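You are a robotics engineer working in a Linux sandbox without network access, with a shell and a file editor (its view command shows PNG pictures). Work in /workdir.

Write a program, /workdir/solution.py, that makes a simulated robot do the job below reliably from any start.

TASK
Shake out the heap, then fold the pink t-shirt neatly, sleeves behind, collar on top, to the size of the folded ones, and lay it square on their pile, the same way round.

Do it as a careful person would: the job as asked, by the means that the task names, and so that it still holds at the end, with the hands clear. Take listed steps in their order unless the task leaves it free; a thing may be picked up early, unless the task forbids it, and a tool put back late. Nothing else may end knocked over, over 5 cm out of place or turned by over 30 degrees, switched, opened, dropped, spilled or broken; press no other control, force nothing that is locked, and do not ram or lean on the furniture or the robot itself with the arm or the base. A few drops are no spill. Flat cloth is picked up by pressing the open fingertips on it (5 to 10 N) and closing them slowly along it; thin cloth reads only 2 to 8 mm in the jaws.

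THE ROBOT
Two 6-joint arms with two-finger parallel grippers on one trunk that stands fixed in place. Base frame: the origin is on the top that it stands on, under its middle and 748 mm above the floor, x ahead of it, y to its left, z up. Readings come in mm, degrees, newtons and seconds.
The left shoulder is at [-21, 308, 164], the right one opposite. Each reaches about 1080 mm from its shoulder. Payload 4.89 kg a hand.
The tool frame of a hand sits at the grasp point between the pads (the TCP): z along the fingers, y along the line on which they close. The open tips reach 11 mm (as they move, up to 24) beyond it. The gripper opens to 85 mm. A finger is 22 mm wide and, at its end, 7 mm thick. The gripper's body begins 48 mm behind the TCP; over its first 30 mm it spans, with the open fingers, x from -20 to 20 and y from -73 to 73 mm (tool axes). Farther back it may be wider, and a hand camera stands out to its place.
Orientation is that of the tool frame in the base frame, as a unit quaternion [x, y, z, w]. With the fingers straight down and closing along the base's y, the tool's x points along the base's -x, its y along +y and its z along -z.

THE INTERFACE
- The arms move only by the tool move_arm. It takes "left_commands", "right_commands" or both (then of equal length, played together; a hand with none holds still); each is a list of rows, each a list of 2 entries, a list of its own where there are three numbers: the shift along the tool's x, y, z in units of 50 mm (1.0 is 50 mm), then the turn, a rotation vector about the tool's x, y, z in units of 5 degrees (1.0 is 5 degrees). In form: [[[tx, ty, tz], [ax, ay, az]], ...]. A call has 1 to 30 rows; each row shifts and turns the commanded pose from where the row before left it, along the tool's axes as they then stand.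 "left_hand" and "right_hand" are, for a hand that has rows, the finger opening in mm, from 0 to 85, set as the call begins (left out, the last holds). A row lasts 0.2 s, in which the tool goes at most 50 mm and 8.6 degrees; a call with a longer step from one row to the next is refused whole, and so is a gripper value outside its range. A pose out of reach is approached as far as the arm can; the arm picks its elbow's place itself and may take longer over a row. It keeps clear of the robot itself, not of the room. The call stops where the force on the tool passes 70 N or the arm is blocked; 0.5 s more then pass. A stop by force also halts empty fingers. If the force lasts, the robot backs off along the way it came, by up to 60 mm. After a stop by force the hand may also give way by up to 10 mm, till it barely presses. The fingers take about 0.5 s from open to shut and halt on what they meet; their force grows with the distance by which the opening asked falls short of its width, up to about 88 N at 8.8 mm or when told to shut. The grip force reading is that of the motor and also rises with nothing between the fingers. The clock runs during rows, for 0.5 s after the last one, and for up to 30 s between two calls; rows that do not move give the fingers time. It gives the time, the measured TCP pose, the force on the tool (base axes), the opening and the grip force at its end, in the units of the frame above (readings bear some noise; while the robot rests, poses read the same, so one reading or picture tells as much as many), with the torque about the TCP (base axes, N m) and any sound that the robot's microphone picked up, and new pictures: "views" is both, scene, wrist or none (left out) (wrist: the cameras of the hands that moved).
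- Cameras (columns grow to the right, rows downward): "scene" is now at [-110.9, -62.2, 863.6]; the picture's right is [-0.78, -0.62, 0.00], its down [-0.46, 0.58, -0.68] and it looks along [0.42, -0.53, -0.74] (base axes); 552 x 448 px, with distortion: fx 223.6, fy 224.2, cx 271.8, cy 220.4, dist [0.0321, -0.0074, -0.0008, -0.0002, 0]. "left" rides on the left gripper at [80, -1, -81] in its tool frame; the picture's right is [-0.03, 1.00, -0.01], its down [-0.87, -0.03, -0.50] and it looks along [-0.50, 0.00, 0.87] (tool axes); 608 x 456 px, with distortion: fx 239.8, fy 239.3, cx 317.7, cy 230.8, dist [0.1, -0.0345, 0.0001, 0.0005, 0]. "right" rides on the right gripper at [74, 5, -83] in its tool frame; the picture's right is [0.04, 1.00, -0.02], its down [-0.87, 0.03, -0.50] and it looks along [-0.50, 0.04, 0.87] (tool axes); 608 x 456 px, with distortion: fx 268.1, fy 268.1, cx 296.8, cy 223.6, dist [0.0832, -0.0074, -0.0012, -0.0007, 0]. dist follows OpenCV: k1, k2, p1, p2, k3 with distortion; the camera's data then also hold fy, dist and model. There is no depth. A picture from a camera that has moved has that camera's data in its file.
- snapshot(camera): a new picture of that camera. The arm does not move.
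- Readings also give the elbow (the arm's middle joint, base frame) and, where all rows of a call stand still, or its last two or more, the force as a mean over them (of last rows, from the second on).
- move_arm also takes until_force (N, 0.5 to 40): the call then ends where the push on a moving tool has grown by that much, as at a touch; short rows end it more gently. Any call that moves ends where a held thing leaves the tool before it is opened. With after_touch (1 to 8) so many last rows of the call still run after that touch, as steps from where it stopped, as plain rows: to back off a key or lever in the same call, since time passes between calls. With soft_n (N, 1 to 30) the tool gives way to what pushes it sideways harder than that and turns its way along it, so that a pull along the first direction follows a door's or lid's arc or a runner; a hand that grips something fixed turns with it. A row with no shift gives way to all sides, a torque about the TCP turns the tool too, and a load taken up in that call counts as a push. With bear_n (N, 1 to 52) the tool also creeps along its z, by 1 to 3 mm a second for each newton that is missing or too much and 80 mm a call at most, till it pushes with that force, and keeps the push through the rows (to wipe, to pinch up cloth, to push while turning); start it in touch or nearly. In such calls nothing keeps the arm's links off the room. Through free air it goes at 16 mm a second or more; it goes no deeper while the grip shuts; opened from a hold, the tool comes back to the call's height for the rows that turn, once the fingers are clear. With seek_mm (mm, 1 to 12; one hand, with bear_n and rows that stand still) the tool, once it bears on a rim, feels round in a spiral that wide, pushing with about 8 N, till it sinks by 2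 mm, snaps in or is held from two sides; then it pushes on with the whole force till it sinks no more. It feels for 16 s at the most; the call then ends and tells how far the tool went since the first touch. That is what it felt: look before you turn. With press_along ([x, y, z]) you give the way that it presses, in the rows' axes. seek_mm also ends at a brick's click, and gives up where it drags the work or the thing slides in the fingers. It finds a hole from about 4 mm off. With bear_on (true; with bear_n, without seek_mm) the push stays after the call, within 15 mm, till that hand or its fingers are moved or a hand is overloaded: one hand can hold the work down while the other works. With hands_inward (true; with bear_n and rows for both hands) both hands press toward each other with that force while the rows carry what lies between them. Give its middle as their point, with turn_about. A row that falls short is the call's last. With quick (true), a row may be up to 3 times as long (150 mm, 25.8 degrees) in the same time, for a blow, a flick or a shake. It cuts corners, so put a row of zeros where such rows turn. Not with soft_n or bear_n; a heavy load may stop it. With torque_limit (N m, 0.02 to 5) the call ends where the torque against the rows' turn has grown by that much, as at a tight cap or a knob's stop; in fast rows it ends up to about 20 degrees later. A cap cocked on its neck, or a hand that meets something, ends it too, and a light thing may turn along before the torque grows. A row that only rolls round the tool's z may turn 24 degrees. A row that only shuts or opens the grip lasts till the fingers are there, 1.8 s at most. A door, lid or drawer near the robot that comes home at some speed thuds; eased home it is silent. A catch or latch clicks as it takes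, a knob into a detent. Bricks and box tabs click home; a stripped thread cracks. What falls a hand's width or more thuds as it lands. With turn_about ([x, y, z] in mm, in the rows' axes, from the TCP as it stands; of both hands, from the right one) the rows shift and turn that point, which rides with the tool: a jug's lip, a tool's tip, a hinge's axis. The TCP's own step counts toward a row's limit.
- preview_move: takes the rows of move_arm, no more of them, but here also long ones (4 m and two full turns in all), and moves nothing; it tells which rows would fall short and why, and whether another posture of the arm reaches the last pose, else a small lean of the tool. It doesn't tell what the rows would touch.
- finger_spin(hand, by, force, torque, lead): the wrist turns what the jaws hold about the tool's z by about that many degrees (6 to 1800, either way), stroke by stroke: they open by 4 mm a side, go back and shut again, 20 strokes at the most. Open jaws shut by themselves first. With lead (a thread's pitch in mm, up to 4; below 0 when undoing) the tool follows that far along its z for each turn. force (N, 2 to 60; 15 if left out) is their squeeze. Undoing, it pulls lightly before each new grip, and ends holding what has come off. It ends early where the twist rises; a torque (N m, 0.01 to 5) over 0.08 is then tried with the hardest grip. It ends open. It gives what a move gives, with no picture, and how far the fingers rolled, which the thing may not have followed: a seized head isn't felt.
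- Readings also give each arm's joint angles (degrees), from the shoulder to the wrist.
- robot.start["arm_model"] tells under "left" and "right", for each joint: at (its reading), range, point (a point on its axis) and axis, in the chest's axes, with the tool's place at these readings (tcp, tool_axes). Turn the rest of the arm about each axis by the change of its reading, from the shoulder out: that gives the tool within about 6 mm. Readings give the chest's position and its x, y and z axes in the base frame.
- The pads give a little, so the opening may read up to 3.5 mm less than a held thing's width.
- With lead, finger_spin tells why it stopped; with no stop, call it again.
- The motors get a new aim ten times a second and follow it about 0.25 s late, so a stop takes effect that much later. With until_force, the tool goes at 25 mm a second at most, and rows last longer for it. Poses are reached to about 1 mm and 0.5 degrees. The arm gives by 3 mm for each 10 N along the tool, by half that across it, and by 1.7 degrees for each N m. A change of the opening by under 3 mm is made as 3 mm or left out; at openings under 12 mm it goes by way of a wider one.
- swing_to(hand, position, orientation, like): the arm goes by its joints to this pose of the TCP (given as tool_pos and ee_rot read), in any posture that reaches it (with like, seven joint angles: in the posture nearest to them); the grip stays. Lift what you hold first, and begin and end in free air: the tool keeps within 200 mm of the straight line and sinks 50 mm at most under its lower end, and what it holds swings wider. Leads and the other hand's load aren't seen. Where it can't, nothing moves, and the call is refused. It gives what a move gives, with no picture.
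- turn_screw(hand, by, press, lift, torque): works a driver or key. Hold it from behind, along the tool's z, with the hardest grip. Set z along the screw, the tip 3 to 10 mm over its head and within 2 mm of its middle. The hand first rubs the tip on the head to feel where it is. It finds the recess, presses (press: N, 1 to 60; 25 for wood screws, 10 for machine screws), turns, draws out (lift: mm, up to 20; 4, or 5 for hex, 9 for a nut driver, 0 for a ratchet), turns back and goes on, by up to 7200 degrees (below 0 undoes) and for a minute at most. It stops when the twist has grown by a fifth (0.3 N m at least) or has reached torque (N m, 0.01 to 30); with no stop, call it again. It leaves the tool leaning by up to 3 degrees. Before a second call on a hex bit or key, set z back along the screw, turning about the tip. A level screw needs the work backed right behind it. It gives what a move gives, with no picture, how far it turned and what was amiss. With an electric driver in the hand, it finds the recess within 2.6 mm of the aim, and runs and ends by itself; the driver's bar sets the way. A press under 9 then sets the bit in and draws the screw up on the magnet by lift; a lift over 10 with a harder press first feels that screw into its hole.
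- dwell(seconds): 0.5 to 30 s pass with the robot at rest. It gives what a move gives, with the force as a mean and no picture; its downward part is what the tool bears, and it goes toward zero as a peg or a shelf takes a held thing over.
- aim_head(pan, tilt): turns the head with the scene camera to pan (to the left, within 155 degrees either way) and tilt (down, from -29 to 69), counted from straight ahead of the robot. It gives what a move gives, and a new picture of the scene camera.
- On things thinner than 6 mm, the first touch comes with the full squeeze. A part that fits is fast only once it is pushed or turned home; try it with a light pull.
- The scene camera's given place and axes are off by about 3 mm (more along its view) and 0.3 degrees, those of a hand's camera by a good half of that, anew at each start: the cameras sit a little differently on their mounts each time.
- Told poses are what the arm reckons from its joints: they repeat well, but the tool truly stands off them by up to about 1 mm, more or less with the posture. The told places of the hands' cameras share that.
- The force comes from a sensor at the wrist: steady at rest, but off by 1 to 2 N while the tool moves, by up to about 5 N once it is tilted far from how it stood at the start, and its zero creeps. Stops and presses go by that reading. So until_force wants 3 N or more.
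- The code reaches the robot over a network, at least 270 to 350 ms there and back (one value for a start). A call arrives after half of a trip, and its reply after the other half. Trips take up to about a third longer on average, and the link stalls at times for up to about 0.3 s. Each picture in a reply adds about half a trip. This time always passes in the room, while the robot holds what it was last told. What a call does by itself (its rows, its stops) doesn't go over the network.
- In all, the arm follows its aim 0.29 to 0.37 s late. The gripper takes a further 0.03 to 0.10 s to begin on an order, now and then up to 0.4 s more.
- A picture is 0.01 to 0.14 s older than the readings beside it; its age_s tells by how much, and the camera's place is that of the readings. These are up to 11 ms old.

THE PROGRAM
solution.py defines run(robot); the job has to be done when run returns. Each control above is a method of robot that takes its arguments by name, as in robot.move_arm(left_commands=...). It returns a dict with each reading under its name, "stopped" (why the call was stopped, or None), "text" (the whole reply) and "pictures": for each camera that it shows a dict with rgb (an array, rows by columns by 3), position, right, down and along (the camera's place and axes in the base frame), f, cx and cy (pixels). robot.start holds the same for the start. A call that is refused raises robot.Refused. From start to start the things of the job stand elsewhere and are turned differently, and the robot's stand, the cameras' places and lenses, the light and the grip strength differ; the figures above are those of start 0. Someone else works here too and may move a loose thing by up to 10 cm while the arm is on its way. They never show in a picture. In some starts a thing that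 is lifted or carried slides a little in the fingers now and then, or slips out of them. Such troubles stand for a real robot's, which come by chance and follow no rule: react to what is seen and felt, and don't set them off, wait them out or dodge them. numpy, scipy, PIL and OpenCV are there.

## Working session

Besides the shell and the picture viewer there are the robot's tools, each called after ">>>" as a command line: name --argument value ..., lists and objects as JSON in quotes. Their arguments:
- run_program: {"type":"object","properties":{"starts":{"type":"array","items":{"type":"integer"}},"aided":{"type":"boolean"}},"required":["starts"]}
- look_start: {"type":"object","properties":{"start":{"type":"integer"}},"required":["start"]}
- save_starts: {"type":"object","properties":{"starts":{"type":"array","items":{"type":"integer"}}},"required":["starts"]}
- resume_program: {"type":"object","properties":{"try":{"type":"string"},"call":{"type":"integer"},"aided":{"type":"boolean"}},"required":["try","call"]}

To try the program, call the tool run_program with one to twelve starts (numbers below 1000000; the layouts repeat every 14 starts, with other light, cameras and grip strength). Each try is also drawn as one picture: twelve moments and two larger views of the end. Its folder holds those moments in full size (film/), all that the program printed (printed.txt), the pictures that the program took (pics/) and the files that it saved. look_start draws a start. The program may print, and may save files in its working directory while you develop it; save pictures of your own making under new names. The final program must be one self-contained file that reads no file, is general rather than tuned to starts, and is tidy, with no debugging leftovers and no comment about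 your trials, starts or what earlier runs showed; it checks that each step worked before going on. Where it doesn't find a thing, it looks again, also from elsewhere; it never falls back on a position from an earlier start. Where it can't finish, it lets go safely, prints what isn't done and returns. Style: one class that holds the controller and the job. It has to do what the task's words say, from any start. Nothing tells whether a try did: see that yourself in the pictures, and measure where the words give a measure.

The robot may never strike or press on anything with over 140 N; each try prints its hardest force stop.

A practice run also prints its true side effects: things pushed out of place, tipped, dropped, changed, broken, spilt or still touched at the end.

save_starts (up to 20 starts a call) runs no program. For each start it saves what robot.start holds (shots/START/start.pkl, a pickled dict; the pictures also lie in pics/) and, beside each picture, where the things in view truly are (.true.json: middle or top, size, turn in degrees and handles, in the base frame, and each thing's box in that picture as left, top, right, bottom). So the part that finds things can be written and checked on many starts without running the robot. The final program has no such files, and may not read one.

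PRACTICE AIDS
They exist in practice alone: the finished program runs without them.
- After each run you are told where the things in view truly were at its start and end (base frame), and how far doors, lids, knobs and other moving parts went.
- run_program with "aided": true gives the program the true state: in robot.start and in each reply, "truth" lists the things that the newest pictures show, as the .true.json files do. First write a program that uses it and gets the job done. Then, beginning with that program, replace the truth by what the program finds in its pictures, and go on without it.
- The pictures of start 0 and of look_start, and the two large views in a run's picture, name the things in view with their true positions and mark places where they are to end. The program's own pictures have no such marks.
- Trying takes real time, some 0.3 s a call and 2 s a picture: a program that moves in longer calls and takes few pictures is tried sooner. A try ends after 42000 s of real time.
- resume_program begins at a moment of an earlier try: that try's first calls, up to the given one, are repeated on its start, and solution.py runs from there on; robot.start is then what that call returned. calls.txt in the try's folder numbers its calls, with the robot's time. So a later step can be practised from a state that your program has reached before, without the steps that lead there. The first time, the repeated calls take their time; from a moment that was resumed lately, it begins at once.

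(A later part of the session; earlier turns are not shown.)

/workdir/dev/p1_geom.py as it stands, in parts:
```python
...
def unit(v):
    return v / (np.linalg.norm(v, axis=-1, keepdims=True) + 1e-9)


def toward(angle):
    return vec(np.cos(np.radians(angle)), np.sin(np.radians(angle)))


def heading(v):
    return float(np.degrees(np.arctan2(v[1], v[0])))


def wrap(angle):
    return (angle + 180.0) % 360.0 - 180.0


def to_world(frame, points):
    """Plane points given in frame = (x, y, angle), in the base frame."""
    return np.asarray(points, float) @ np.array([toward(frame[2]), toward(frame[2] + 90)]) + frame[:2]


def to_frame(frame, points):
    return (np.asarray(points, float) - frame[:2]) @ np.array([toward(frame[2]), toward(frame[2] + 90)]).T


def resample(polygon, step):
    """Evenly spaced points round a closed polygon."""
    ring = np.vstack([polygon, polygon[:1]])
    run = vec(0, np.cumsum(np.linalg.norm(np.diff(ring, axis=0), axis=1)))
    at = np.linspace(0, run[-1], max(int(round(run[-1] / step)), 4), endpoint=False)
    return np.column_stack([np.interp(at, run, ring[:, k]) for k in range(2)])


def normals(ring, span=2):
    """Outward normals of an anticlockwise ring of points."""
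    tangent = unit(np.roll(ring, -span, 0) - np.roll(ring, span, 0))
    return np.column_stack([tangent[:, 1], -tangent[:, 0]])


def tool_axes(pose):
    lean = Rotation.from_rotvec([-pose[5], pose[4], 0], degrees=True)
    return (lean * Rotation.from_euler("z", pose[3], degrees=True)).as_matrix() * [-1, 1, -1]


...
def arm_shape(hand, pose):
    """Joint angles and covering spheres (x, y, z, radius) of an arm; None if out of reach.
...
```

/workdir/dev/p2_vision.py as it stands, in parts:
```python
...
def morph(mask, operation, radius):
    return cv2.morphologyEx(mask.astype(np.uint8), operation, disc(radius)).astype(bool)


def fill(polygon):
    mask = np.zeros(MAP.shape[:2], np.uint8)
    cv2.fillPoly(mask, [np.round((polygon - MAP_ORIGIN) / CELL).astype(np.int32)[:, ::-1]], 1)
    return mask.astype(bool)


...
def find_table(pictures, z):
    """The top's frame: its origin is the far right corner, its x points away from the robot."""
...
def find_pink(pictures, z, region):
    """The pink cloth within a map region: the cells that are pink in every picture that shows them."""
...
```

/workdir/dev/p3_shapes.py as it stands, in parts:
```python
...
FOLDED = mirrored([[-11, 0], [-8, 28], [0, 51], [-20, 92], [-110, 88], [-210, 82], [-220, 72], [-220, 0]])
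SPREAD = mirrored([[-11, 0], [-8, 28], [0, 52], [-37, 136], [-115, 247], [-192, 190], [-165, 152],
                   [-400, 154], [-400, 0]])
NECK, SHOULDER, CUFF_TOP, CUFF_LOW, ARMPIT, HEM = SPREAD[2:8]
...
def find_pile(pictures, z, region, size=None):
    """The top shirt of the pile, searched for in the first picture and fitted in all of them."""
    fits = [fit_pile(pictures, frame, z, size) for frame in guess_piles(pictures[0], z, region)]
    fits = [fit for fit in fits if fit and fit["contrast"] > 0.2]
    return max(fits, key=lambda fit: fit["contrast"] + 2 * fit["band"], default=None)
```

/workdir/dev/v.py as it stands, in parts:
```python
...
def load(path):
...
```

View /workdir/tmp/a.png

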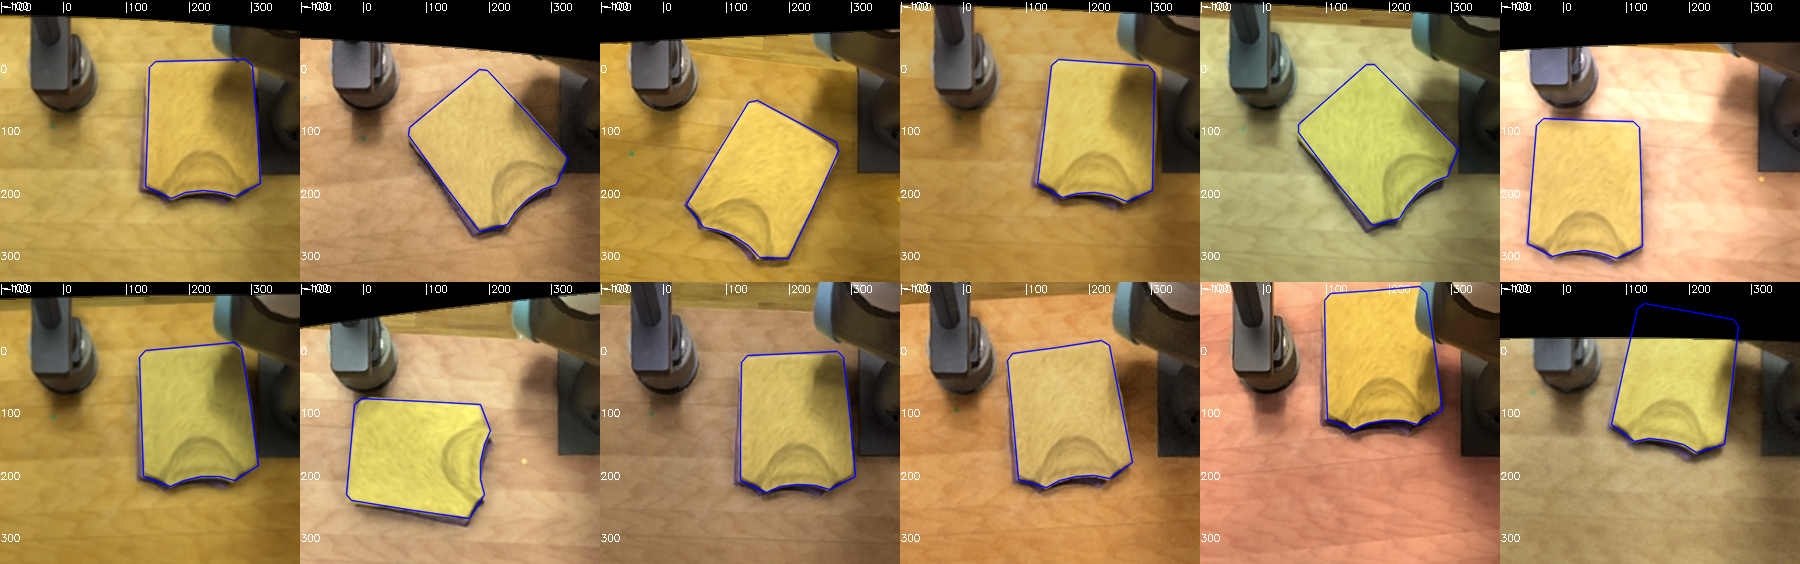

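```bash
cd /workdir/dev; cat >> p3_shapes.py <<'EOF'


def match(ring, stretch, near=None):
    """Where a stretch of the shirt's outline lies along a seen one: (misfit in mm, the shirt's frame).

    With near, only placings close to that frame count.
    """
    best = np.inf, None
    seen = ring[:, 0] + 1j * ring[:, 1]
    for scale in (0.94, 0.97, 1.0, 1.03, 1.06):
        corners = scale * (np.array(stretch, float) @ [1, 1j])
        run = vec(0, np.cumsum(np.abs(np.diff(corners))))
        part = np.interp(np.arange(0, run[-1], CELL), run, corners)
        windows = seen[(np.arange(len(seen))[:, None] + np.arange(len(part))) % len(seen)]
        middles, centred = windows.mean(axis=1), part - part.mean()
        turns = np.exp(1j * np.angle(windows @ centred.conj()))
        misfit = np.sqrt(np.mean(np.abs(windows - middles[:, None] - turns[:, None] * centred) ** 2, axis=1))
        origins = middles - turns * part.mean() / scale
        if near is not None:
            expected = to_world(near, [part.mean().real, part.mean().imag]) @ [1, 1j]
            misfit[(np.abs(middles - expected) > 70) | (np.abs(wrap(np.angle(turns, deg=True) - near[2])) > 30)] = np.inf
        k = np.argmin(misfit)
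        if misfit[k] < best[0]:
            best = misfit[k], vec(origins[k].real, origins[k].imag, np.angle(turns[k], deg=True))
    return best


def nearest(ring, point):
    return int(np.argmin(np.linalg.norm(ring - point, axis=1)))


def edge_at(ring, index):
    """A place to take hold of: a point of the outline and the way out of the cloth there."""
    return ring[index % len(ring)], normals(ring, 10)[index % len(ring)]


def find_shoulders(ring, reach):
    """Both shoulders, left then right of the way the collar points, from one flat sleeve and the neck."""
    stretch = np.vstack([SPREAD[-1:], SPREAD[:6], CUFF_LOW + 10 * unit(ARMPIT - CUFF_LOW)])
    misfit, frame = min(match(ring, stretch), match(ring, stretch[::-1] * [1, -1]), key=lambda m: m[0])
    neck = nearest(ring, to_world(frame, SPREAD[0]))
    steps = round(1.08 * reach / CELL)
    return misfit, frame, [edge_at(ring, neck + steps), edge_at(ring, neck - steps)]


def find_hem(ring, near=None):
    return match(ring, [HEM + [80, 0], HEM, HEM * [1, -1], HEM * [1, -1] + [80, 0]], near)


def find_collar(ring, near):
    end = NECK + 28 * unit(SHOULDER - NECK)
    return match(ring, np.vstack([end * [1, -1], SPREAD[-2:], SPREAD[:3], end]), near)


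def sides_at(local, x):
    """The left and right ends of an outline's cut at x."""
    cut = local[np.abs(local[:, 0] - x) < 3, 1]
    return vec(cut.max(), cut.min()) if len(cut) else vec(np.nan, np.nan)
EOF
cat > p5_job.py <<'EOF'


# ---------------------------------------------------------------- the job

OPEN = 85.0
TIP = 22.5
LEFT_PARKED = vec(30, 120, 700, 0, 0, 0)
FIXTURES = [np.array([[-40, y - 102], [165, y - 102], [165, y + 102], [-40, y + 102]]) for y in (420, -420)]
FIXTURES.append(np.array([[-170, -55], [70, -55], [70, 55], [-170, 55]]))
P = dict(reach=135, jaw=36, bite=26, lean=40, arc=0.8)


class Mishap(Exception):
    """A step did not work; the shirt has to be looked at again."""


class GiveUp(Exception):
    """The job can't be finished."""


class ShirtFolder:
    def __init__(self, robot):
        self.robot = robot
        self.reading = robot.start
        self.floor = -4.0
        self.table = None
        self.pile = None

    # ------------------------------------------------------------ moving

    def pose(self, hand):
        axes = Rotation.from_quat(self.reading[f"{hand}_ee_rot"]).as_matrix()
        lean = unit(-axes[:2, 2]) * np.degrees(np.arccos(min(-axes[2, 2], 1.0)))
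        upright = Rotation.from_rotvec([lean[1], -lean[0], 0], degrees=True).as_matrix() @ axes
        joints = self.reading[f"{hand}_joint angles"]
        rough = (joints[6] - joints[0]) * (1 if hand == "left" else -1)
        return vec(self.reading[f"{hand}_tool_pos"], rough + wrap(heading(-upright[:, 0]) - rough), lean)

    def send(self, **order):
        self.reading = self.robot.move_arm(**order)

    def move(self, paths, step=45.0, opening=None, views=None, **options):
        """Take the hands through their lists of poses together; step is the mm per row, for all legs or for each."""
        keys = {hand: np.vstack([self.pose(hand)] + list(path)) for hand, path in paths.items()}
        legs = np.diff(list(keys.values()), axis=1)
        counts = np.maximum(np.linalg.norm(legs[..., :3], axis=2) / step, np.linalg.norm(legs[..., 3:], axis=2) / 7.5)
        counts = np.maximum(np.ceil(counts.max(axis=0)), 1).astype(int)
        rows = {}
        for hand, poses in keys.items():
            track = [poses[0]] + [a + (b - a) * k / n for a, b, n in zip(poses, poses[1:], counts) for k in range(1, n + 1)]
            axes = [tool_axes(pose) for pose in track]
            rows[hand] = [[((q - p)[:3] @ a / 50).tolist(), (Rotation.from_matrix(a.T @ b).as_rotvec(degrees=True) / 5).tolist()]
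                          for p, q, a, b in zip(track, track[1:], axes, axes[1:])]
        for first in range(0, counts.sum(), 30):
            order = {f"{hand}_commands": rows[hand][first:first + 30] for hand in rows}
            if opening is not None and first == 0:
                order.update({f"{hand}_hand": opening for hand in rows})
            if views and first + 30 >= counts.sum():
                order["views"] = views
            self.send(**order, **options)
            if self.reading["stopped"]:
                raise Mishap(self.reading["stopped"])

    def strain(self, hand, pose):
        """How far a pose goes past the joints' ranges or into the robot and the room; with the arm's spheres."""
        shape = arm_shape(hand, pose)
        if shape is None:
            return 500.0, vec(pose[:3], 50)[None]
        joints, inner, outer = shape
        spheres = np.vstack([inner, outer])
        clear = [gap(spheres, TRUNK) - 10, gap(outer[11:], inner[:-3]) - 10, outer[:16, 2].min() - self.floor - 70]
        if self.table is not None:
            clear.append(-(to_frame(self.table, outer[:, :2])[:, 0] + outer[:, 3]).max() - 10)
        beyond = np.maximum(np.maximum(JOINT_LOW - joints, joints - JOINT_HIGH), 0)
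        return 5 * beyond.sum() - np.minimum(clear, 0).sum(), spheres

    def ease(self, hand, pose, level_tips=False):
        """The pose with the least added lean that takes the strain off: (cost, pose, spheres)."""
        ways = (pose[3], pose[3] + 180) if level_tips else range(0, 360, 45)
        best = None
        for lean in (0, 10, 20, 30):
            for way in ways if lean else (0,):
                trial = pose + vec(0, 0, 0, 0, lean * toward(way))
                strain, spheres = self.strain(hand, trial)
                if best is None or 10 * strain + lean < best[0]:
                    best = 10 * strain + lean, trial, spheres
            if best[0] <= lean + 10:
                break
        return best

    def plan(self, paths, hands=HANDS, level=2):
        """Share paths out among the hands, each turned the way round that its arm does best."""
        def choices(hand, path):
            found = []
            for half_turns in range(-3, 4):
                turned = [pose + vec(0, 0, 0, 180 * half_turns, 0, 0) for pose in path]
                if all(abs(pose[3] - heading(pose[:3] - ARM_FOOT[hand])) < 165 for pose in turned):
                    eased = [self.ease(hand, pose, k < level) for k, pose in enumerate(turned)]
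                    found.append((sum(e[0] for e in eased) + 0.05 * abs(turned[0][3] - self.pose(hand)[3]), eased))
            return found

        best_cost, best = np.inf, None
        for order in itertools.permutations(hands, len(paths)):
            for picks in itertools.product(*(choices(hand, path) for hand, path in zip(order, paths))):
                cost = sum(pick[0] for pick in picks)
                if len(picks) == 2:
                    gaps = np.array([gap(a[2], b[2]) for a, b in zip(picks[0][1], picks[1][1])])
                    cost += np.sum(10 * np.maximum(20 - gaps, 0) + 0.2 * np.maximum(100 - gaps, 0))
                if cost < best_cost:
                    best_cost, best = cost, {hand: [e[1] for e in pick[1]] for hand, pick in zip(order, picks)}
        self.note("plan", cost=best_cost, first={h: p[1] for h, p in (best or {}).items()}, last={h: p[-1] for h, p in (best or {}).items()})
        if best is None:
            raise Mishap("the arms can't follow the path")
        return best

    # ------------------------------------------------------------ looking

    def pictures(self):
        """The hands' pictures of the last move, each with its tool's pose."""
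        return [dict(self.reading["pictures"][hand], tcp=self.pose(hand)[:3], axes=tool_axes(self.pose(hand)))
                for hand in HANDS if hand in self.reading["pictures"]]

    def top(self):
        local = to_frame(self.table, MAP)
        return (local[..., 0] < 4) & (local[..., 0] > -780) & (local[..., 1] > -4) & (local[..., 1] < 1100)

    def pile_mask(self):
        return fill(to_world(self.pile["frame"], FOLDED * self.pile["size"]))

    def pink_in(self, pictures, height=4.0):
        return find_pink(pictures, self.floor + height, self.top() & ~morph(self.pile_mask(), cv2.MORPH_DILATE, 18))

    def rise(self, hand, height=150.0):
        pose = self.pose(hand)
        pose[2] = max(pose[2], self.floor + height)
        return pose

    def look(self, middle, height=4.0):
        """Look at the shirt from both sides above a point of the table."""
        middle = to_frame(self.table, middle)
        middle = to_world(self.table, vec(min(middle[0], -200), middle[1]))
        x, y = max(middle[0], 350), np.clip(middle[1], -260, 200)
        self.move({"left": [self.rise("left"), vec(x, y + 150, 450, -90, 0, 0)],
                   "right": [self.rise("right"), vec(x, y - 150, 450, 90, 0, 0)]}, opening=OPEN, views="wrist")
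        cloth = self.pink_in(self.pictures(), height)
        self.note("look", cloth=cloth)
        return cloth

    def survey(self):
        self.move({"left": [vec(330, 120, 520, 0, 27, 0)], "right": [vec(380, -330, 520, 0, 18, 0)]},
                  opening=OPEN, views="wrist")
        pictures = self.pictures()
        self.table = find_table(pictures, self.floor)
        self.pile = find_pile(pictures[:1], self.floor + 28, self.top(), vec(1, 1))
        heap = self.pink_in(pictures)
        self.feel_table(heap)
        self.table = find_table(pictures, self.floor)
        self.measure_pile()
        return heap

    def clearance(self):
        """Map of the distance to the pile and to what the robot stands on."""
        taken = np.any([self.pile_mask()] + [fill(polygon) for polygon in FIXTURES], axis=0)
        return (ndimage.distance_transform_edt(~taken) - ndimage.distance_transform_edt(taken)) * CELL

    def feel_table(self, heap):
        free = (self.clearance() > 90) & morph(self.top() & ~heap["mask"], cv2.MORPH_ERODE, 130)
        spot = MAP[free][nearest(MAP[free], vec(420, 0))]
        self.move({"left": [vec(330, 250, 520, 0, 0, 0)] * 2,
                   "right": [vec(spot, 200, 0, 0, 0), vec(spot, 42, 0, 0, 0)]}, opening=P["jaw"])
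        self.press(["right"], 12)
        self.floor = self.pose("right")[2] - TIP + 2
        self.note("floor", floor=self.floor, table=self.table)

    def measure_pile(self):
        middle = to_world(self.pile["frame"], [-110, 0])
        self.move({"right": [self.rise("right", 250)], "left": [LEFT_PARKED]}, opening=OPEN, views="wrist")
        pictures = []
        for offset, lean in ((vec(70, 10), vec(28, 0)), (vec(170, -90), vec(38, -10))):
            self.move({"right": [self.ease("right", vec(middle + offset, 290, 0, lean))[1]]}, views="wrist")
            pictures += self.pictures()
        self.pile = find_pile(pictures, self.floor + 28, self.top())
        self.note("pile", **self.pile)

    # ------------------------------------------------------------ handling cloth

    def press(self, hands, rows, opening=None):
        self.move({hand: [self.pose(hand)] * rows for hand in hands}, opening=opening, bear_n=7.0)

    def grip_poses(self, edge, thickness=3.0, lean=(0, 0), bite=None, jaw=None):
        """Poses above and on an edge of the cloth, with the inner fingertip bite mm within it."""
        point, outward = edge
        spot = point + ((jaw or P["jaw"]) / 2 - (bite or P["bite"])) * outward
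        return [vec(spot, self.floor + TIP + height, heading(outward) + 90, lean) for height in (120, thickness)]

    def pinch(self, paths, jaw=None):
        """Go to the first two poses of each path and pinch the cloth there."""
        self.move({hand: path[:1] for hand, path in paths.items()}, views="wrist")
        self.move({hand: [path[1] + vec(0, 0, 14, 0, 0, 0), path[1]] for hand, path in paths.items()},
                  step=vec(40, 7), opening=jaw or P["jaw"])
        self.press(paths, 3)
        self.press(paths, 1, opening=0)
        if min(self.reading[f"{hand}_finger_gap"] for hand in paths) < 0.8:
            raise Mishap("a pinch caught no cloth")

    def let_go(self, hands, way):
        """Open the fingers and draw them off the cloth along a way over the table."""
        poses = {hand: self.pose(hand) for hand in hands}
        self.move({hand: [pose, pose, pose + vec(25 * way, 15, 0, 0, 0), pose + vec(35 * way, 60, 0, 0, 0)]
                   for hand, pose in poses.items()}, step=25.0, opening=30)

    def draw_out(self, cloth):
        """Pull the heap along the table by the corner that sticks out of it farthest."""
        ring = cloth["outline"]
        spokes = ring - cloth["middle"]
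        edge = edge_at(ring, np.argmax(np.linalg.norm(spokes, axis=1) + 0.3 * spokes @ toward(30)))
        above, on = self.grip_poses(edge, bite=40, jaw=45)
        end = to_world(self.table, vec(-230, to_frame(self.table, edge[0])[1] + 520))
        turn = wrap(heading(end - edge[0]) - heading(edge[1]))
        path = [above, on, on + vec(0.3 * (end - on[:2]), 12, turn, 0, 0), vec(end, on[2] + 12, on[3] + turn, 0, 0)]
        paths = self.plan([path], ["right"])
        self.move({"left": [vec(350, 470, 450, -90, 0, 0)]})
        self.pinch(paths, 45)
        self.move({"right": paths["right"][2:]}, step=35.0)
        self.let_go(paths, unit(end - edge[0]))
        return end - 230 * unit(end - edge[0])

    def choose_place(self):
        """The frame in which to spread the shirt, with the most room for it and for the hands that fold it."""
        clearance = self.clearance()
        body = np.vstack([resample(SPREAD, 30), [HEM - [70, 0], HEM * [1, -1] - [70, 0]]])
        grips = np.array([p * [1, s] for p in (CUFF_TOP, HEM, SHOULDER) for s in (1, -1)])
        origins = np.stack(np.meshgrid(np.arange(250, 600, 10), np.arange(-480, -100, 10)), -1).reshape(-1, 1, 2)
        best_score, best = -np.inf, None
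        for skew in range(-24, 25, 4):
            angle = self.table[2] - 90 + skew
            points = origins + to_world(vec(0, 0, angle), np.vstack([grips, body]))
            free = ndimage.map_coordinates(clearance, np.moveaxis((points - MAP_ORIGIN) / CELL, -1, 0), order=0)
            local, n = to_frame(self.table, points), len(grips)
            feet = np.min([np.linalg.norm(points[:, :n] - foot[:2], axis=2) for foot in ARM_FOOT.values()], axis=0)
            room = np.hstack([free[:, :n] - 55, free[:, n:] - 30, -local[:, :n, 0] - 80, local[..., 1] - 100, (feet - 250) / 2])
            score = -np.exp(-room / 15).sum(axis=1) - 0.002 * abs(skew)
            k = np.argmax(score)
            if score[k] > best_score:
                best_score, best, least = score[k], vec(origins[k, 0], angle), room[k].min()
        self.note("place", frame=best, room=least)
        return best

    def shake_out(self, edges, outward):
        """Lift the shirt by two places on one of its ends, shake it, and lay it down with its other face up."""
        grips = [self.grip_poses(edge, bite=32) for edge in edges]
        place = self.choose_place()
        ahead = toward(place[2])
        across = grips[0][1][:2] - grips[1][1][:2]
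        facing = heading(across) + 90
        turn = wrap(place[2] - facing)
        half = P["reach"] - 16
        paths = []
        for (above, on), edge, side in zip(grips, edges, (-1, 1)):
            yaw = on[3] + turn + wrap(facing + 180 - heading(edge[1]))

            def at(x, height, lean):
                return vec(to_world(place, [x, side * half]), self.floor + height, yaw, lean * ahead)

            paths.append([above, on, on + vec(0, 0, 300, 0, 0, 0), at(-330, 500, 0), at(-480, 410, 0),
                          at(-380, 330, 0), at(-150, 85, 20), at(-50, 45, 30)])
        paths = self.plan(paths)
        self.pinch(paths)
        self.move({hand: path[2:4] for hand, path in paths.items()}, views="scene")
        self.move({hand: ([path[3] - vec(0, 0, 80, 0, 0, 0)] * 2 + [path[3]] * 2) * 2 for hand, path in paths.items()},
                  step=140.0, quick=True, views="scene")
        self.move({hand: path[4:] for hand, path in paths.items()}, step=35.0, views="scene")
        self.let_go(paths, ahead)
        return to_world(place, [-200, 0])

    def fold(self, edges, line, inward, allowance, thickness, height, spread=0.0):
        """Carry two places on the cloth's edge over a line, given by a point on it and the way across it."""
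        paths = []
        middle = (edges[0][0] + edges[1][0]) / 2
        for point, _ in edges:
            apart = unit(point - middle - ((point - middle) @ inward) * inward) * spread
            above, on = self.grip_poses((point, -inward), thickness, apart)
            arm = (line - point) @ inward - P["bite"]
            lean = P["lean"]
            travel = 2 * arm - allowance + TIP * np.sin(np.radians(lean))
            paths.append([above, on] + [on + vec(share * travel * inward, rise, 0, tilt * lean * inward) for share, rise, tilt in (
                (0.17, 0.6 * P["arc"] * arm, 0.2), (0.45, P["arc"] * arm, 0.5), (0.8, max(0.6 * P["arc"] * arm, height), 0.85), (1, height, 1))])
        paths = self.plan(paths)
        self.pinch(paths)
        self.move({hand: path[2:] for hand, path in paths.items()}, step=30.0, views="both")
        self.let_go(paths, inward)
EOF
cat > devbase.py <<'EOF'


import time, pickle, traceback
np.set_printoptions(precision=1, suppress=True, linewidth=200)
def say(*a):
    with open("log.txt", "a") as f:
        print(*a, file=f)
def short(v):
    if isinstance(v, dict): return {k: short(x) for k, x in v.items() if k not in ("mask", "outline")}
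    if isinstance(v, (list, tuple)): return [short(x) for x in v]
    if isinstance(v, np.ndarray): return (v.round(2) if np.abs(np.nan_to_num(v)).max(initial=0) < 3 else v.round(0)).tolist() if v.size < 25 else f"<{len(v)}>"
    if isinstance(v, (float, np.floating)): return round(float(v), 2)
    if isinstance(v, np.generic): return v.item()
    return v
class Dev(ShirtFolder):
    n = 0
    t0 = time.time()
    def send(self, **order):
        ShirtFolder.send(self, **order)
        self.n += 1
        r = self.reading
        hs = [h for h in HANDS if h + "_commands" in order]
        say(f"[{self.n} t={r['time_s']:.1f} real={time.time()-self.t0:.0f}] rows={len(order[hs[0]+'_commands'])}", {k: v for k, v in order.items() if "commands" not in k}, "STOP " + r["stopped"] if r["stopped"] else "")
        for h in hs:
            say("    ", h, self.pose(h).round(0).astype(int).tolist(), "F", r[h + "_contact_force"], "gap", r[h + "_finger_gap"], r[h + "_finger_force"], "j", np.round(r[h + "_joint angles"]).astype(int).tolist())
        for line in r["text"].split("\n"):
            if line and not line.startswith(("time_s", "left_", "right_", "left joints allow", "right joints allow", "chest", "head pan")): say("     TEXT", line[:300])
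        for t in r.get("truth", []) or []:
            if "pink" in t["name"]:
                f = lambda v: np.round(v).astype(int).tolist()
                say("      T c", f(t["centre"]), "own", f(t.get("own_corners", [])), "neck", f(t.get("neck", [])), "open", t.get("lies_open"), "top", t["top_z"])
    def note(self, tag, **kw):
        say(f"NOTE {self.n} {tag}", short(kw))
        pics = self.pictures() if self.reading.get("pictures") else []
        state = {k: v for k, v in self.__dict__.items() if k not in ("robot", "reading")}
        if tag != "plan":
            pickle.dump({"kw": kw, "pics": pics, "state": state}, open(f"n{self.n:03d}_{tag}.pkl", "wb"))
    def head(self):
        try:
            self.robot.aim_head(pan=0, tilt=58); self.n += 1
        except self.robot.Refused: pass
    def which(self):
        p = self.robot.start["right_tool_pos"]
        return p
EOF
cat > x1.py <<'EOF'
def run(robot):
    j = Dev(robot)
    k = {313: 0, 371: 1, 406: 2, 396: 3, 305: 4, 303: 8, 273: 12}[int([t for t in robot.start["truth"] if "pink" in t["name"]][0]["centre"][0])]
    P.update({0: dict(reach=115), 1: dict(reach=135, lean=55), 2: dict(reach=155, bite=20), 3: dict(reach=135, bite=32), 8: dict(reach=125, lean=25), 12: dict(reach=145, bite=20, lean=55)}[k])
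    j.head()
    try:
        heap = j.survey()
        cloth = j.look(heap["middle"])
        cloth = j.look(j.draw_out(cloth))
        misfit, frame, edges = find_shoulders(cloth["outline"], P["reach"])
        j.note("shoulders", misfit=misfit, frame=frame, edges=edges)
        cloth = j.look(j.shake_out(edges, None))
        m, frame = find_hem(cloth["outline"])
        m2, collar = find_collar(cloth["outline"], frame)
        hem = to_world(frame, [HEM[0], 0])
        frame = vec(collar[:2], heading(collar[:2] - hem))
        j.note("flat", m=m, m2=m2, frame=frame, collar=collar, length=np.linalg.norm(collar[:2] - hem))
        for side in (1, -1):
            ring = cloth["outline"]; local = to_frame(frame, ring)
            cuff = ring[np.argmax(local[:, 1] * side + 0.3 * local[:, 0])]
            x = local[:, 0].min() + 35
            corner = to_world(frame, [x, sides_at(local, x)[(1 - side) // 2]])
            inward = -side * toward(frame[2] + 90)
            j.fold([(cuff + 6 * inward, None), (corner, None)], to_world(frame, [0, side * 88]), inward, 8, 3, 22)
            cloth = j.look(to_world(frame, [-200, 0]))
            m2, collar = find_collar(cloth["outline"], frame)
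            frame = vec(collar[:2], frame[2])
            local = to_frame(frame, cloth["outline"])
            j.note("side", m2=m2, collar=collar, cuts=[sides_at(local, x) for x in (-60, -150, -250, -350)])
        ring = cloth["outline"]
        edges = [(ring[nearest(ring, to_world(frame, [-5, s * 66]))], None) for s in (1, -1)]
        j.fold(edges, to_world(frame, [-205, 0]), -toward(frame[2]), -14, 6, 30, 12)
        cloth = j.look(to_world(frame, [-300, 0]), 15)
    except Exception:
        say(traceback.format_exc())
EOF
cat > mk.sh <<'EOF'
#!/bin/bash
cd /workdir/dev; cat p[0-9]_*.py devbase.py "$@" > ../solution.py; python3 -m py_compile ../solution.py && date
EOF
cat > fake.py <<'EOF'
"""A kinematic stand-in for the robot, to catch crashes and bad rows offline."""
from v import *
class Fake:
    class Refused(Exception): pass
    def __init__(s, k=1):
        s.start = pickle.load(open(f'/workdir/shots/{k}/start.pkl', 'rb')); s.r = dict(s.start); s.t = 0; s.job = None
    def move_arm(s, **o):
        r = dict(s.r)
        hs = [h for h in HANDS if h + '_commands' in o]
        st = {h: [np.array(r[h + '_tool_pos'], float), Rotation.from_quat(r[h + '_ee_rot'])] for h in HANDS}
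        worst = 0; g = 1e9
        for i in range(len(o[hs[0] + '_commands'])):
            sp = []
            for h in HANDS:
                if h in hs:
                    t, a = o[h + '_commands'][i]; q = 3 if o.get('quick') else 1
                    assert np.linalg.norm(t) <= q and np.linalg.norm(a) * 5 <= 8.6 * q, (t, a)
                    st[h][0] = st[h][0] + st[h][1].apply(np.array(t) * 50); st[h][1] = st[h][1] * Rotation.from_rotvec(np.array(a) * 5, degrees=True)
                r[h + '_tool_pos'] = st[h][0].tolist(); r[h + '_ee_rot'] = st[h][1].as_quat().tolist()
                s.job.reading = r; p = s.job.pose(h); sh = arm_shape(h, p)
                if sh is not None: r[h + '_joint angles'] = np.insert(sh[0], 2, 0).tolist()
                w, b = s.job.strain(h, p); sp.append(b)
                if w > worst: worst, at = w, (h, p, sh and sh[0])
            g = min(g, gap(*sp))
        for h in hs:
            if h + '_hand' in o: r[h + '_finger_gap'] = max(o[h + '_hand'], 3)
        if worst > 1 or g < 15: print('   WARN', sys._getframe(3).f_code.co_name, round(worst), round(g), at if worst else '')
        s.r = r
        return r
def job(k):
    class J(ShirtFolder):
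        def note(s, tag, **kw): print('  ', tag, kw if tag != 'plan' else (round(kw['cost']), kw['first'], kw['last']))
    f = Fake(k); j = J(f); f.job = j
    Pp = [load(f'004_start{k}/pics/001_{h}') for h in HANDS]
    j.table = find_table(Pp, -4); j.pile = find_pile(Pp[:1], 24, j.top(), vec(1, 1))
    return j, j.pink_in(Pp)
EOF
python3 -c "
from fake import *
for k in (1,3,6,8,11,12):
    print(k); j,heap=job(k); j.pink_in=lambda *a: heap
    j.look(heap['middle']); m=j.draw_out(heap); j.look(m)
    e=[(m+vec(-30,130),toward(130)),(m+vec(-110,-110),toward(185))]
    m=j.shake_out(e,None); j.look(m)
    fr=j.choose_place()
    for s in (1,-1):
        j.fold([(to_world(fr,CUFF_TOP*[1,s]),None),(to_world(fr,[-370,s*154]),None)],to_world(fr,[0,s*88]),-s*toward(fr[2]+90),8,3,22); j.look(m)
    j.fold([(to_world(fr,[-5,s*66]),None) for s in (1,-1)],to_world(fr,[-205,0]),-toward(fr[2]),-14,6,30,12); j.look(m+vec(0,100))
" 2>&1 | sed 's/array//g' | grep -v "plan (.\{1,2\}," | cut -c1-230
```

```text
1
   look {'cloth': {'mask': ([[False, False, False, ..., False, False, False],
       [False, False, False, ..., False, False, False],
       [False, False, False, ..., False, False, False],
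       ...,
       [False, False, False, ..., False, False, False],
       [False, False, False, ..., False, False, False],
       [False, False, False, ..., False, False, False]], shape=(570, 850)), 'outline': ([[ 268.2, -388.3],
       [ 269.2, -390. ],
       [ 270.6, -391.4],
       [ 272.2, -392.6],
       [ 274. , -393.5],
       [ 275.8, -394.3],
       [ 277.8, -394.8],
       [ 279.8, -395.1],
       [ 281.7, -395.6],
       [ 283.6, -396.3],
       [ 285.5, -396.7],
       [ 287.5, -397.1],
       [ 289.4, -397.6],
       [ 291.3, -398.3],
       [ 293. , -399.3],
       [ 294.7, -400.5],
       [ 296.1, -401.8],
       [ 297.4, -403.3],
       [ 298.5, -405. ],
       [ 299.2, -406.9],
       [ 299.9, -408.8],
       [ 300.5, -410.7],
       [ 301.2, -412.6],
       [ 302. , -414.4],
       [ 303.1, -416.1],
       [ 304.4, -417.5],
       [ 305.9, -418.9],
       [ 307.6, -420. ],
       [ 309.5, -420.6],
       [ 311.4, -420.7],
       [ 313.4, -420.5],
       [ 315.3, -419.8],
       [ 317.1, -419. ],
       [ 318.8, -417.9],
       [ 320.4, -416.7],
       [ 321.9, -415.4],
       [ 323.4, -414.1],
       [ 324.9, -412.8],
       [ 326.6, -411.7],
       [ 328.6, -411.2],
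       [ 330.5, -411.4],
       [ 332.4, -412. ],
       [ 334.2, -412.8],
       [ 336. , -413.9],
       [ 337.6, -415. ],
       [ 339.3, -416.1],
       [ 341. , -417.1],
       [ 342.8, -418. ],
       [ 344.6, -418.9],
       [ 346.4, -419.8],
       [ 348.2, -420.7],
       [ 350. , -421.5],
       [ 351.8, -422.3],
       [ 353.7, -423. ],
       [ 355.6, -423.6],
       [ 357.5, -424.2],
       [ 359.5, -424.7],
       [ 361.4, -424.9],
       [ 363.4, -425. ],
       [ 365.4, -425. ],
       [ 367.4, -424.8],
       [ 369.4, -424.5],
       [ 371.3, -423.8],
       [ 373.1, -423. ],
       [ 374.8, -421.9],
       [ 376.4, -420.7],
       [ 377.9, -419.4],
       [ 379.3, -418. ],
       [ 380.7, -416.5],
       [ 381.9, -414.9],
       [ 383. , -413.3],
       [ 384.2, -411.7],
       [ 385.5, -410.1],
       [ 386.8, -408.6],
       [ 388.2, -407.2],
       [ 389.6, -405.8],
       [ 391. , -404.4],
       [ 392.5, -403. ],
       [ 393.9, -401.5],
       [ 395.3, -400.1],
       [ 396.7, -398.7],
       [ 398.1, -397.3],
       [ 399.5, -395.9],
       [ 400.9, -394.5],
       [ 402.4, -393.1],
       [ 403.8, -391.7],
       [ 405.4, -390.4],
       [ 407. , -389.2],
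       [ 408.6, -388.1],
       [ 410.2, -386.9],
       [ 411.8, -385.6],
       [ 413.3, -384.4],
       [ 415. , -383.2],
       [ 416.6, -382.1],
       [ 418.3, -381. ],
       [ 420. , -380. ],
       [ 421.8, -379.2],
       [ 423.7, -378.5],
       [ 425.6, -377.9],
       [ 427.5, -377.3],
       [ 429.5, -377.1],
       [ 431.5, -377. ],
       [ 433.5, -377. ],
       [ 435.5, -377. ],
       [ 437.5, -376.8],
       [ 439.5, -376.5],
       [ 441.4, -375.8],
       [ 443.2, -375. ],
       [ 445. , -374.1],
       [ 446.8, -373.2],
       [ 448.5, -372.2],
       [ 450.1, -371. ],
       [ 451.6, -369.7],
       [ 453.1, -368.3],
       [ 454.5, -366.9],
       [ 455.9, -365.5],
       [ 457.3, -364.1],
       [ 458.8, -362.7],
       [ 460.2, -361.2],
       [ 461.6, -359.8],
       [ 463. , -358.4],
       [ 464.3, -356.9],
       [ 465.6, -355.3],
       [ 466.7, -353.7],
       [ 467.8, -352. ],
       [ 468.9, -350.4],
       [ 469.9, -348.6],
       [ 470.6, -346.8],
       [ 470.9, -344.8],
       [ 471. , -342.8],
       [ 470.8, -340.8],
       [ 470.4, -338.8],
       [ 469.6, -337. ],
       [ 468.5, -335.4],
       [ 467.2, -333.9],
       [ 465.8, -332.4],
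       [ 464.4, -331. ],
       [ 463. , -329.6],
       [ 461.7, -328.1],
       [ 460.5, -326.5],
       [ 460. , -324.6],
       [ 460.2, -322.6],
       [ 460.5, -320.7],
       [ 460.4, -318.7],
       [ 460. , -316.7],
       [ 460. , -314.7],
       [ 460.9, -313. ],
       [ 462.1, -311.4],
       [ 463.5, -310. ],
       [ 465. , -308.7],
       [ 466.6, -307.5],
       [ 468.3, -306.3],
       [ 469.9, -305.1],
       [ 471.4, -303.9],
       [ 472.9, -302.5],
       [ 474.4, -301.2],
       [ 476. , -300. ],
       [ 477.6, -298.8],
       [ 479.2, -297.6],
       [ 480.8, -296.4],
       [ 482.3, -295.1],
       [ 483.7, -293.7],
       [ 485.1, -292.2],
       [ 486.4, -290.7],
       [ 487.4, -289. ],
       [ 487.8, -287.1],
       [ 487.5, -285.2],
       [ 486.5, -283.4],
       [ 485.2, -281.9],
       [ 483.9, -280.4],
       [ 482.6, -278.9],
       [ 481.4, -277.3],
       [ 480.3, -275.6],
       [ 479.1, -274. ],
       [ 477.8, -272.5],
       [ 476.4, -271. ],
       [ 475. , -269.6],
       [ 473.6, -268.3],
       [ 472. , -267. ],
       [ 470.4, -265.8],
       [ 468.8, -264.7],
       [ 467.1, -263.5],
       [ 465.5, -262.4],
       [ 463.8, -261.3],
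       [ 462.1, -260.2],
       [ 460.4, -259.1],
       [ 458.8, -258. ],
       [ 457.1, -257. ],
       [ 455.3, -256. ],
       [ 453.5, -255.1],
       [ 451.7, -254.2],
       [ 449.9, -253.3],
       [ 448.1, -252.5],
       [ 446.3, -251.6],
       [ 444.6, -250.7],
       [ 442.8, -249.8],
       [ 441. , -248.9],
       [ 439.1, -248.1],
       [ 437.2, -247.5],
       [ 435.3, -247.2],
       [ 433.3, -247.1],
       [ 431.3, -247.3],
       [ 429.3, -247.8],
       [ 427.4, -248. ],
       [ 425.5, -247.5],
       [ 423.9, -246.3],
       [ 422.6, -244.8],
       [ 421.6, -243. ],
       [ 421.1, -241.1],
       [ 421. , -239.1],
       [ 420.9, -237.1],
       [ 420.5, -235.2],
       [ 419.7, -233.4],
       [ 418.3, -231.9],
       [ 416.6, -230.8],
       [ 414.8, -230. ],
       [ 412.9, -229.4],
       [ 410.9, -229.1],
       [ 409. , -229.1],
       [ 407. , -229.4],
       [ 405. , -229.9],
       [ 403.1, -230.5],
       [ 401.2, -230.9],
       [ 399.2, -231. ],
       [ 397.2, -231.1],
       [ 395.2, -231.4],
       [ 393.3, -232.1],
       [ 391.7, -233.2],
       [ 390.2, -234.5],
       [ 388.7, -235.9],
       [ 387.3, -237.3],
       [ 385.8, -238.6],
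       [ 384.2, -239.8],
       [ 382.4, -240.7],
       [ 380.5, -241.4],
       [ 378.7, -242.2],
       [ 376.9, -243.1],
       [ 375.2, -244.2],
       [ 373.8, -245.7],
       [ 372.7, -247.3],
       [ 371.5, -248.9],
       [ 370.4, -250.6],
       [ 369.3, -252.2],
       [ 368.2, -253.9],
       [ 366.9, -255.5],
       [ 365.6, -256.9],
       [ 364.1, -258.3],
       [ 362.6, -259.6],
       [ 361. , -260.8],
       [ 359.3, -261.9],
       [ 357.7, -263. ],
       [ 356. , -264.1],
       [ 354.3, -265.1],
       [ 352.5, -266. ],
       [ 350.6, -266.6],
       [ 348.6, -266.9],
       [ 346.6, -267. ],
       [ 344.6, -267. ],
       [ 342.6, -267. ],
       [ 340.6, -267.1],
       [ 338.6, -267.5],
       [ 336.7, -268. ],
       [ 334.8, -268.6],
       [ 332.8, -268.9],
       [ 330.8, -269. ],
       [ 328.8, -269.1],
       [ 326.9, -269.4],
       [ 324.9, -270. ],
       [ 323. , -270.5],
       [ 321. , -270.9],
       [ 319.1, -271.1],
       [ 317.1, -271.4],
       [ 315.1, -271.9],
       [ 313.2, -272.5],
       [ 311.3, -272.9],
       [ 309.3, -273.1],
       [ 307.3, -273.3],
       [ 305.4, -273.9],
       [ 303.5, -274.7],
       [ 301.8, -275.7],
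       [ 300.2, -276.8],
       [ 298.6, -278.1],
       [ 297.2, -279.5],
       [ 295.8, -280.9],
       [ 294.6, -282.5],
       [ 293.5, -284.2],
       [ 292.5, -285.9],
       [ 291.6, -287.7],
       [ 290.7, -289.5],
       [ 289.9, -291.3],
       [ 289.2, -293.2],
       [ 288.6, -295.1],
       [ 288. , -297. ],
       [ 287.4, -298.9],
       [ 287. , -300.9],
       [ 286.6, -302.8],
       [ 286. , -304.8],
       [ 285.5, -306.7],
       [ 285.1, -308.6],
       [ 285. , -310.6],
       [ 284.9, -312.6],
       [ 284.6, -314.6],
       [ 284.1, -316.5],
       [ 283.5, -318.5],
       [ 283.2, -320.4],
       [ 283. , -322.4],
       [ 283. , -324.4],
       [ 282.9, -326.4],
       [ 282.7, -328.4],
       [ 282.2, -330.3],
       [ 281.6, -332.2],
       [ 281.1, -334.2],
       [ 280.8, -336.2],
       [ 280.2, -338.1],
       [ 279.6, -340. ],
       [ 279. , -341.9],
       [ 278.4, -343.8],
       [ 277.7, -345.7],
       [ 277.1, -347.6],
       [ 276.5, -349.5],
       [ 275.8, -351.4],
       [ 275.3, -353.3],
       [ 275.1, -355.3],
       [ 275. , -357.3],
       [ 274.9, -359.3],
       [ 274.5, -361.2],
       [ 273.9, -363.2],
       [ 273.4, -365.1],
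       [ 273.1, -367.1],
       [ 272.9, -369.1],
       [ 272.5, -371. ],
       [ 271.9, -372.9],
       [ 271.3, -374.8],
       [ 270.7, -376.7],
       [ 270.1, -378.6],
       [ 269.4, -380.5],
       [ 268.8, -382.4],
       [ 268.3, -384.4],
       [ 267.9, -386.3]]), 'middle': ([ 373.7, -328.9]), 'area': np.float64(27312.0), 'print': ([], shape=(0, 2), dtype=float64), 'whole': np.True_}}
   look {'cloth': {'mask': ([[False, False, False, ..., False, False, False],
       [False, False, False, ..., False, False, False],
       [False, False, False, ..., False, False, False],
       ...,
       [False, False, False, ..., False, False, False],
       [False, False, False, ..., False, False, False],
       [False, False, False, ..., False, False, False]], shape=(570, 850)), 'outline': ([[ 268.2, -388.3],
       [ 269.2, -390. ],
       [ 270.6, -391.4],
       [ 272.2, -392.6],
       [ 274. , -393.5],
       [ 275.8, -394.3],
       [ 277.8, -394.8],
       [ 279.8, -395.1],
       [ 281.7, -395.6],
       [ 283.6, -396.3],
       [ 285.5, -396.7],
       [ 287.5, -397.1],
       [ 289.4, -397.6],
       [ 291.3, -398.3],
       [ 293. , -399.3],
       [ 294.7, -400.5],
       [ 296.1, -401.8],
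       [ 297.4, -403.3],
       [ 298.5, -405. ],
       [ 299.2, -406.9],
       [ 299.9, -408.8],
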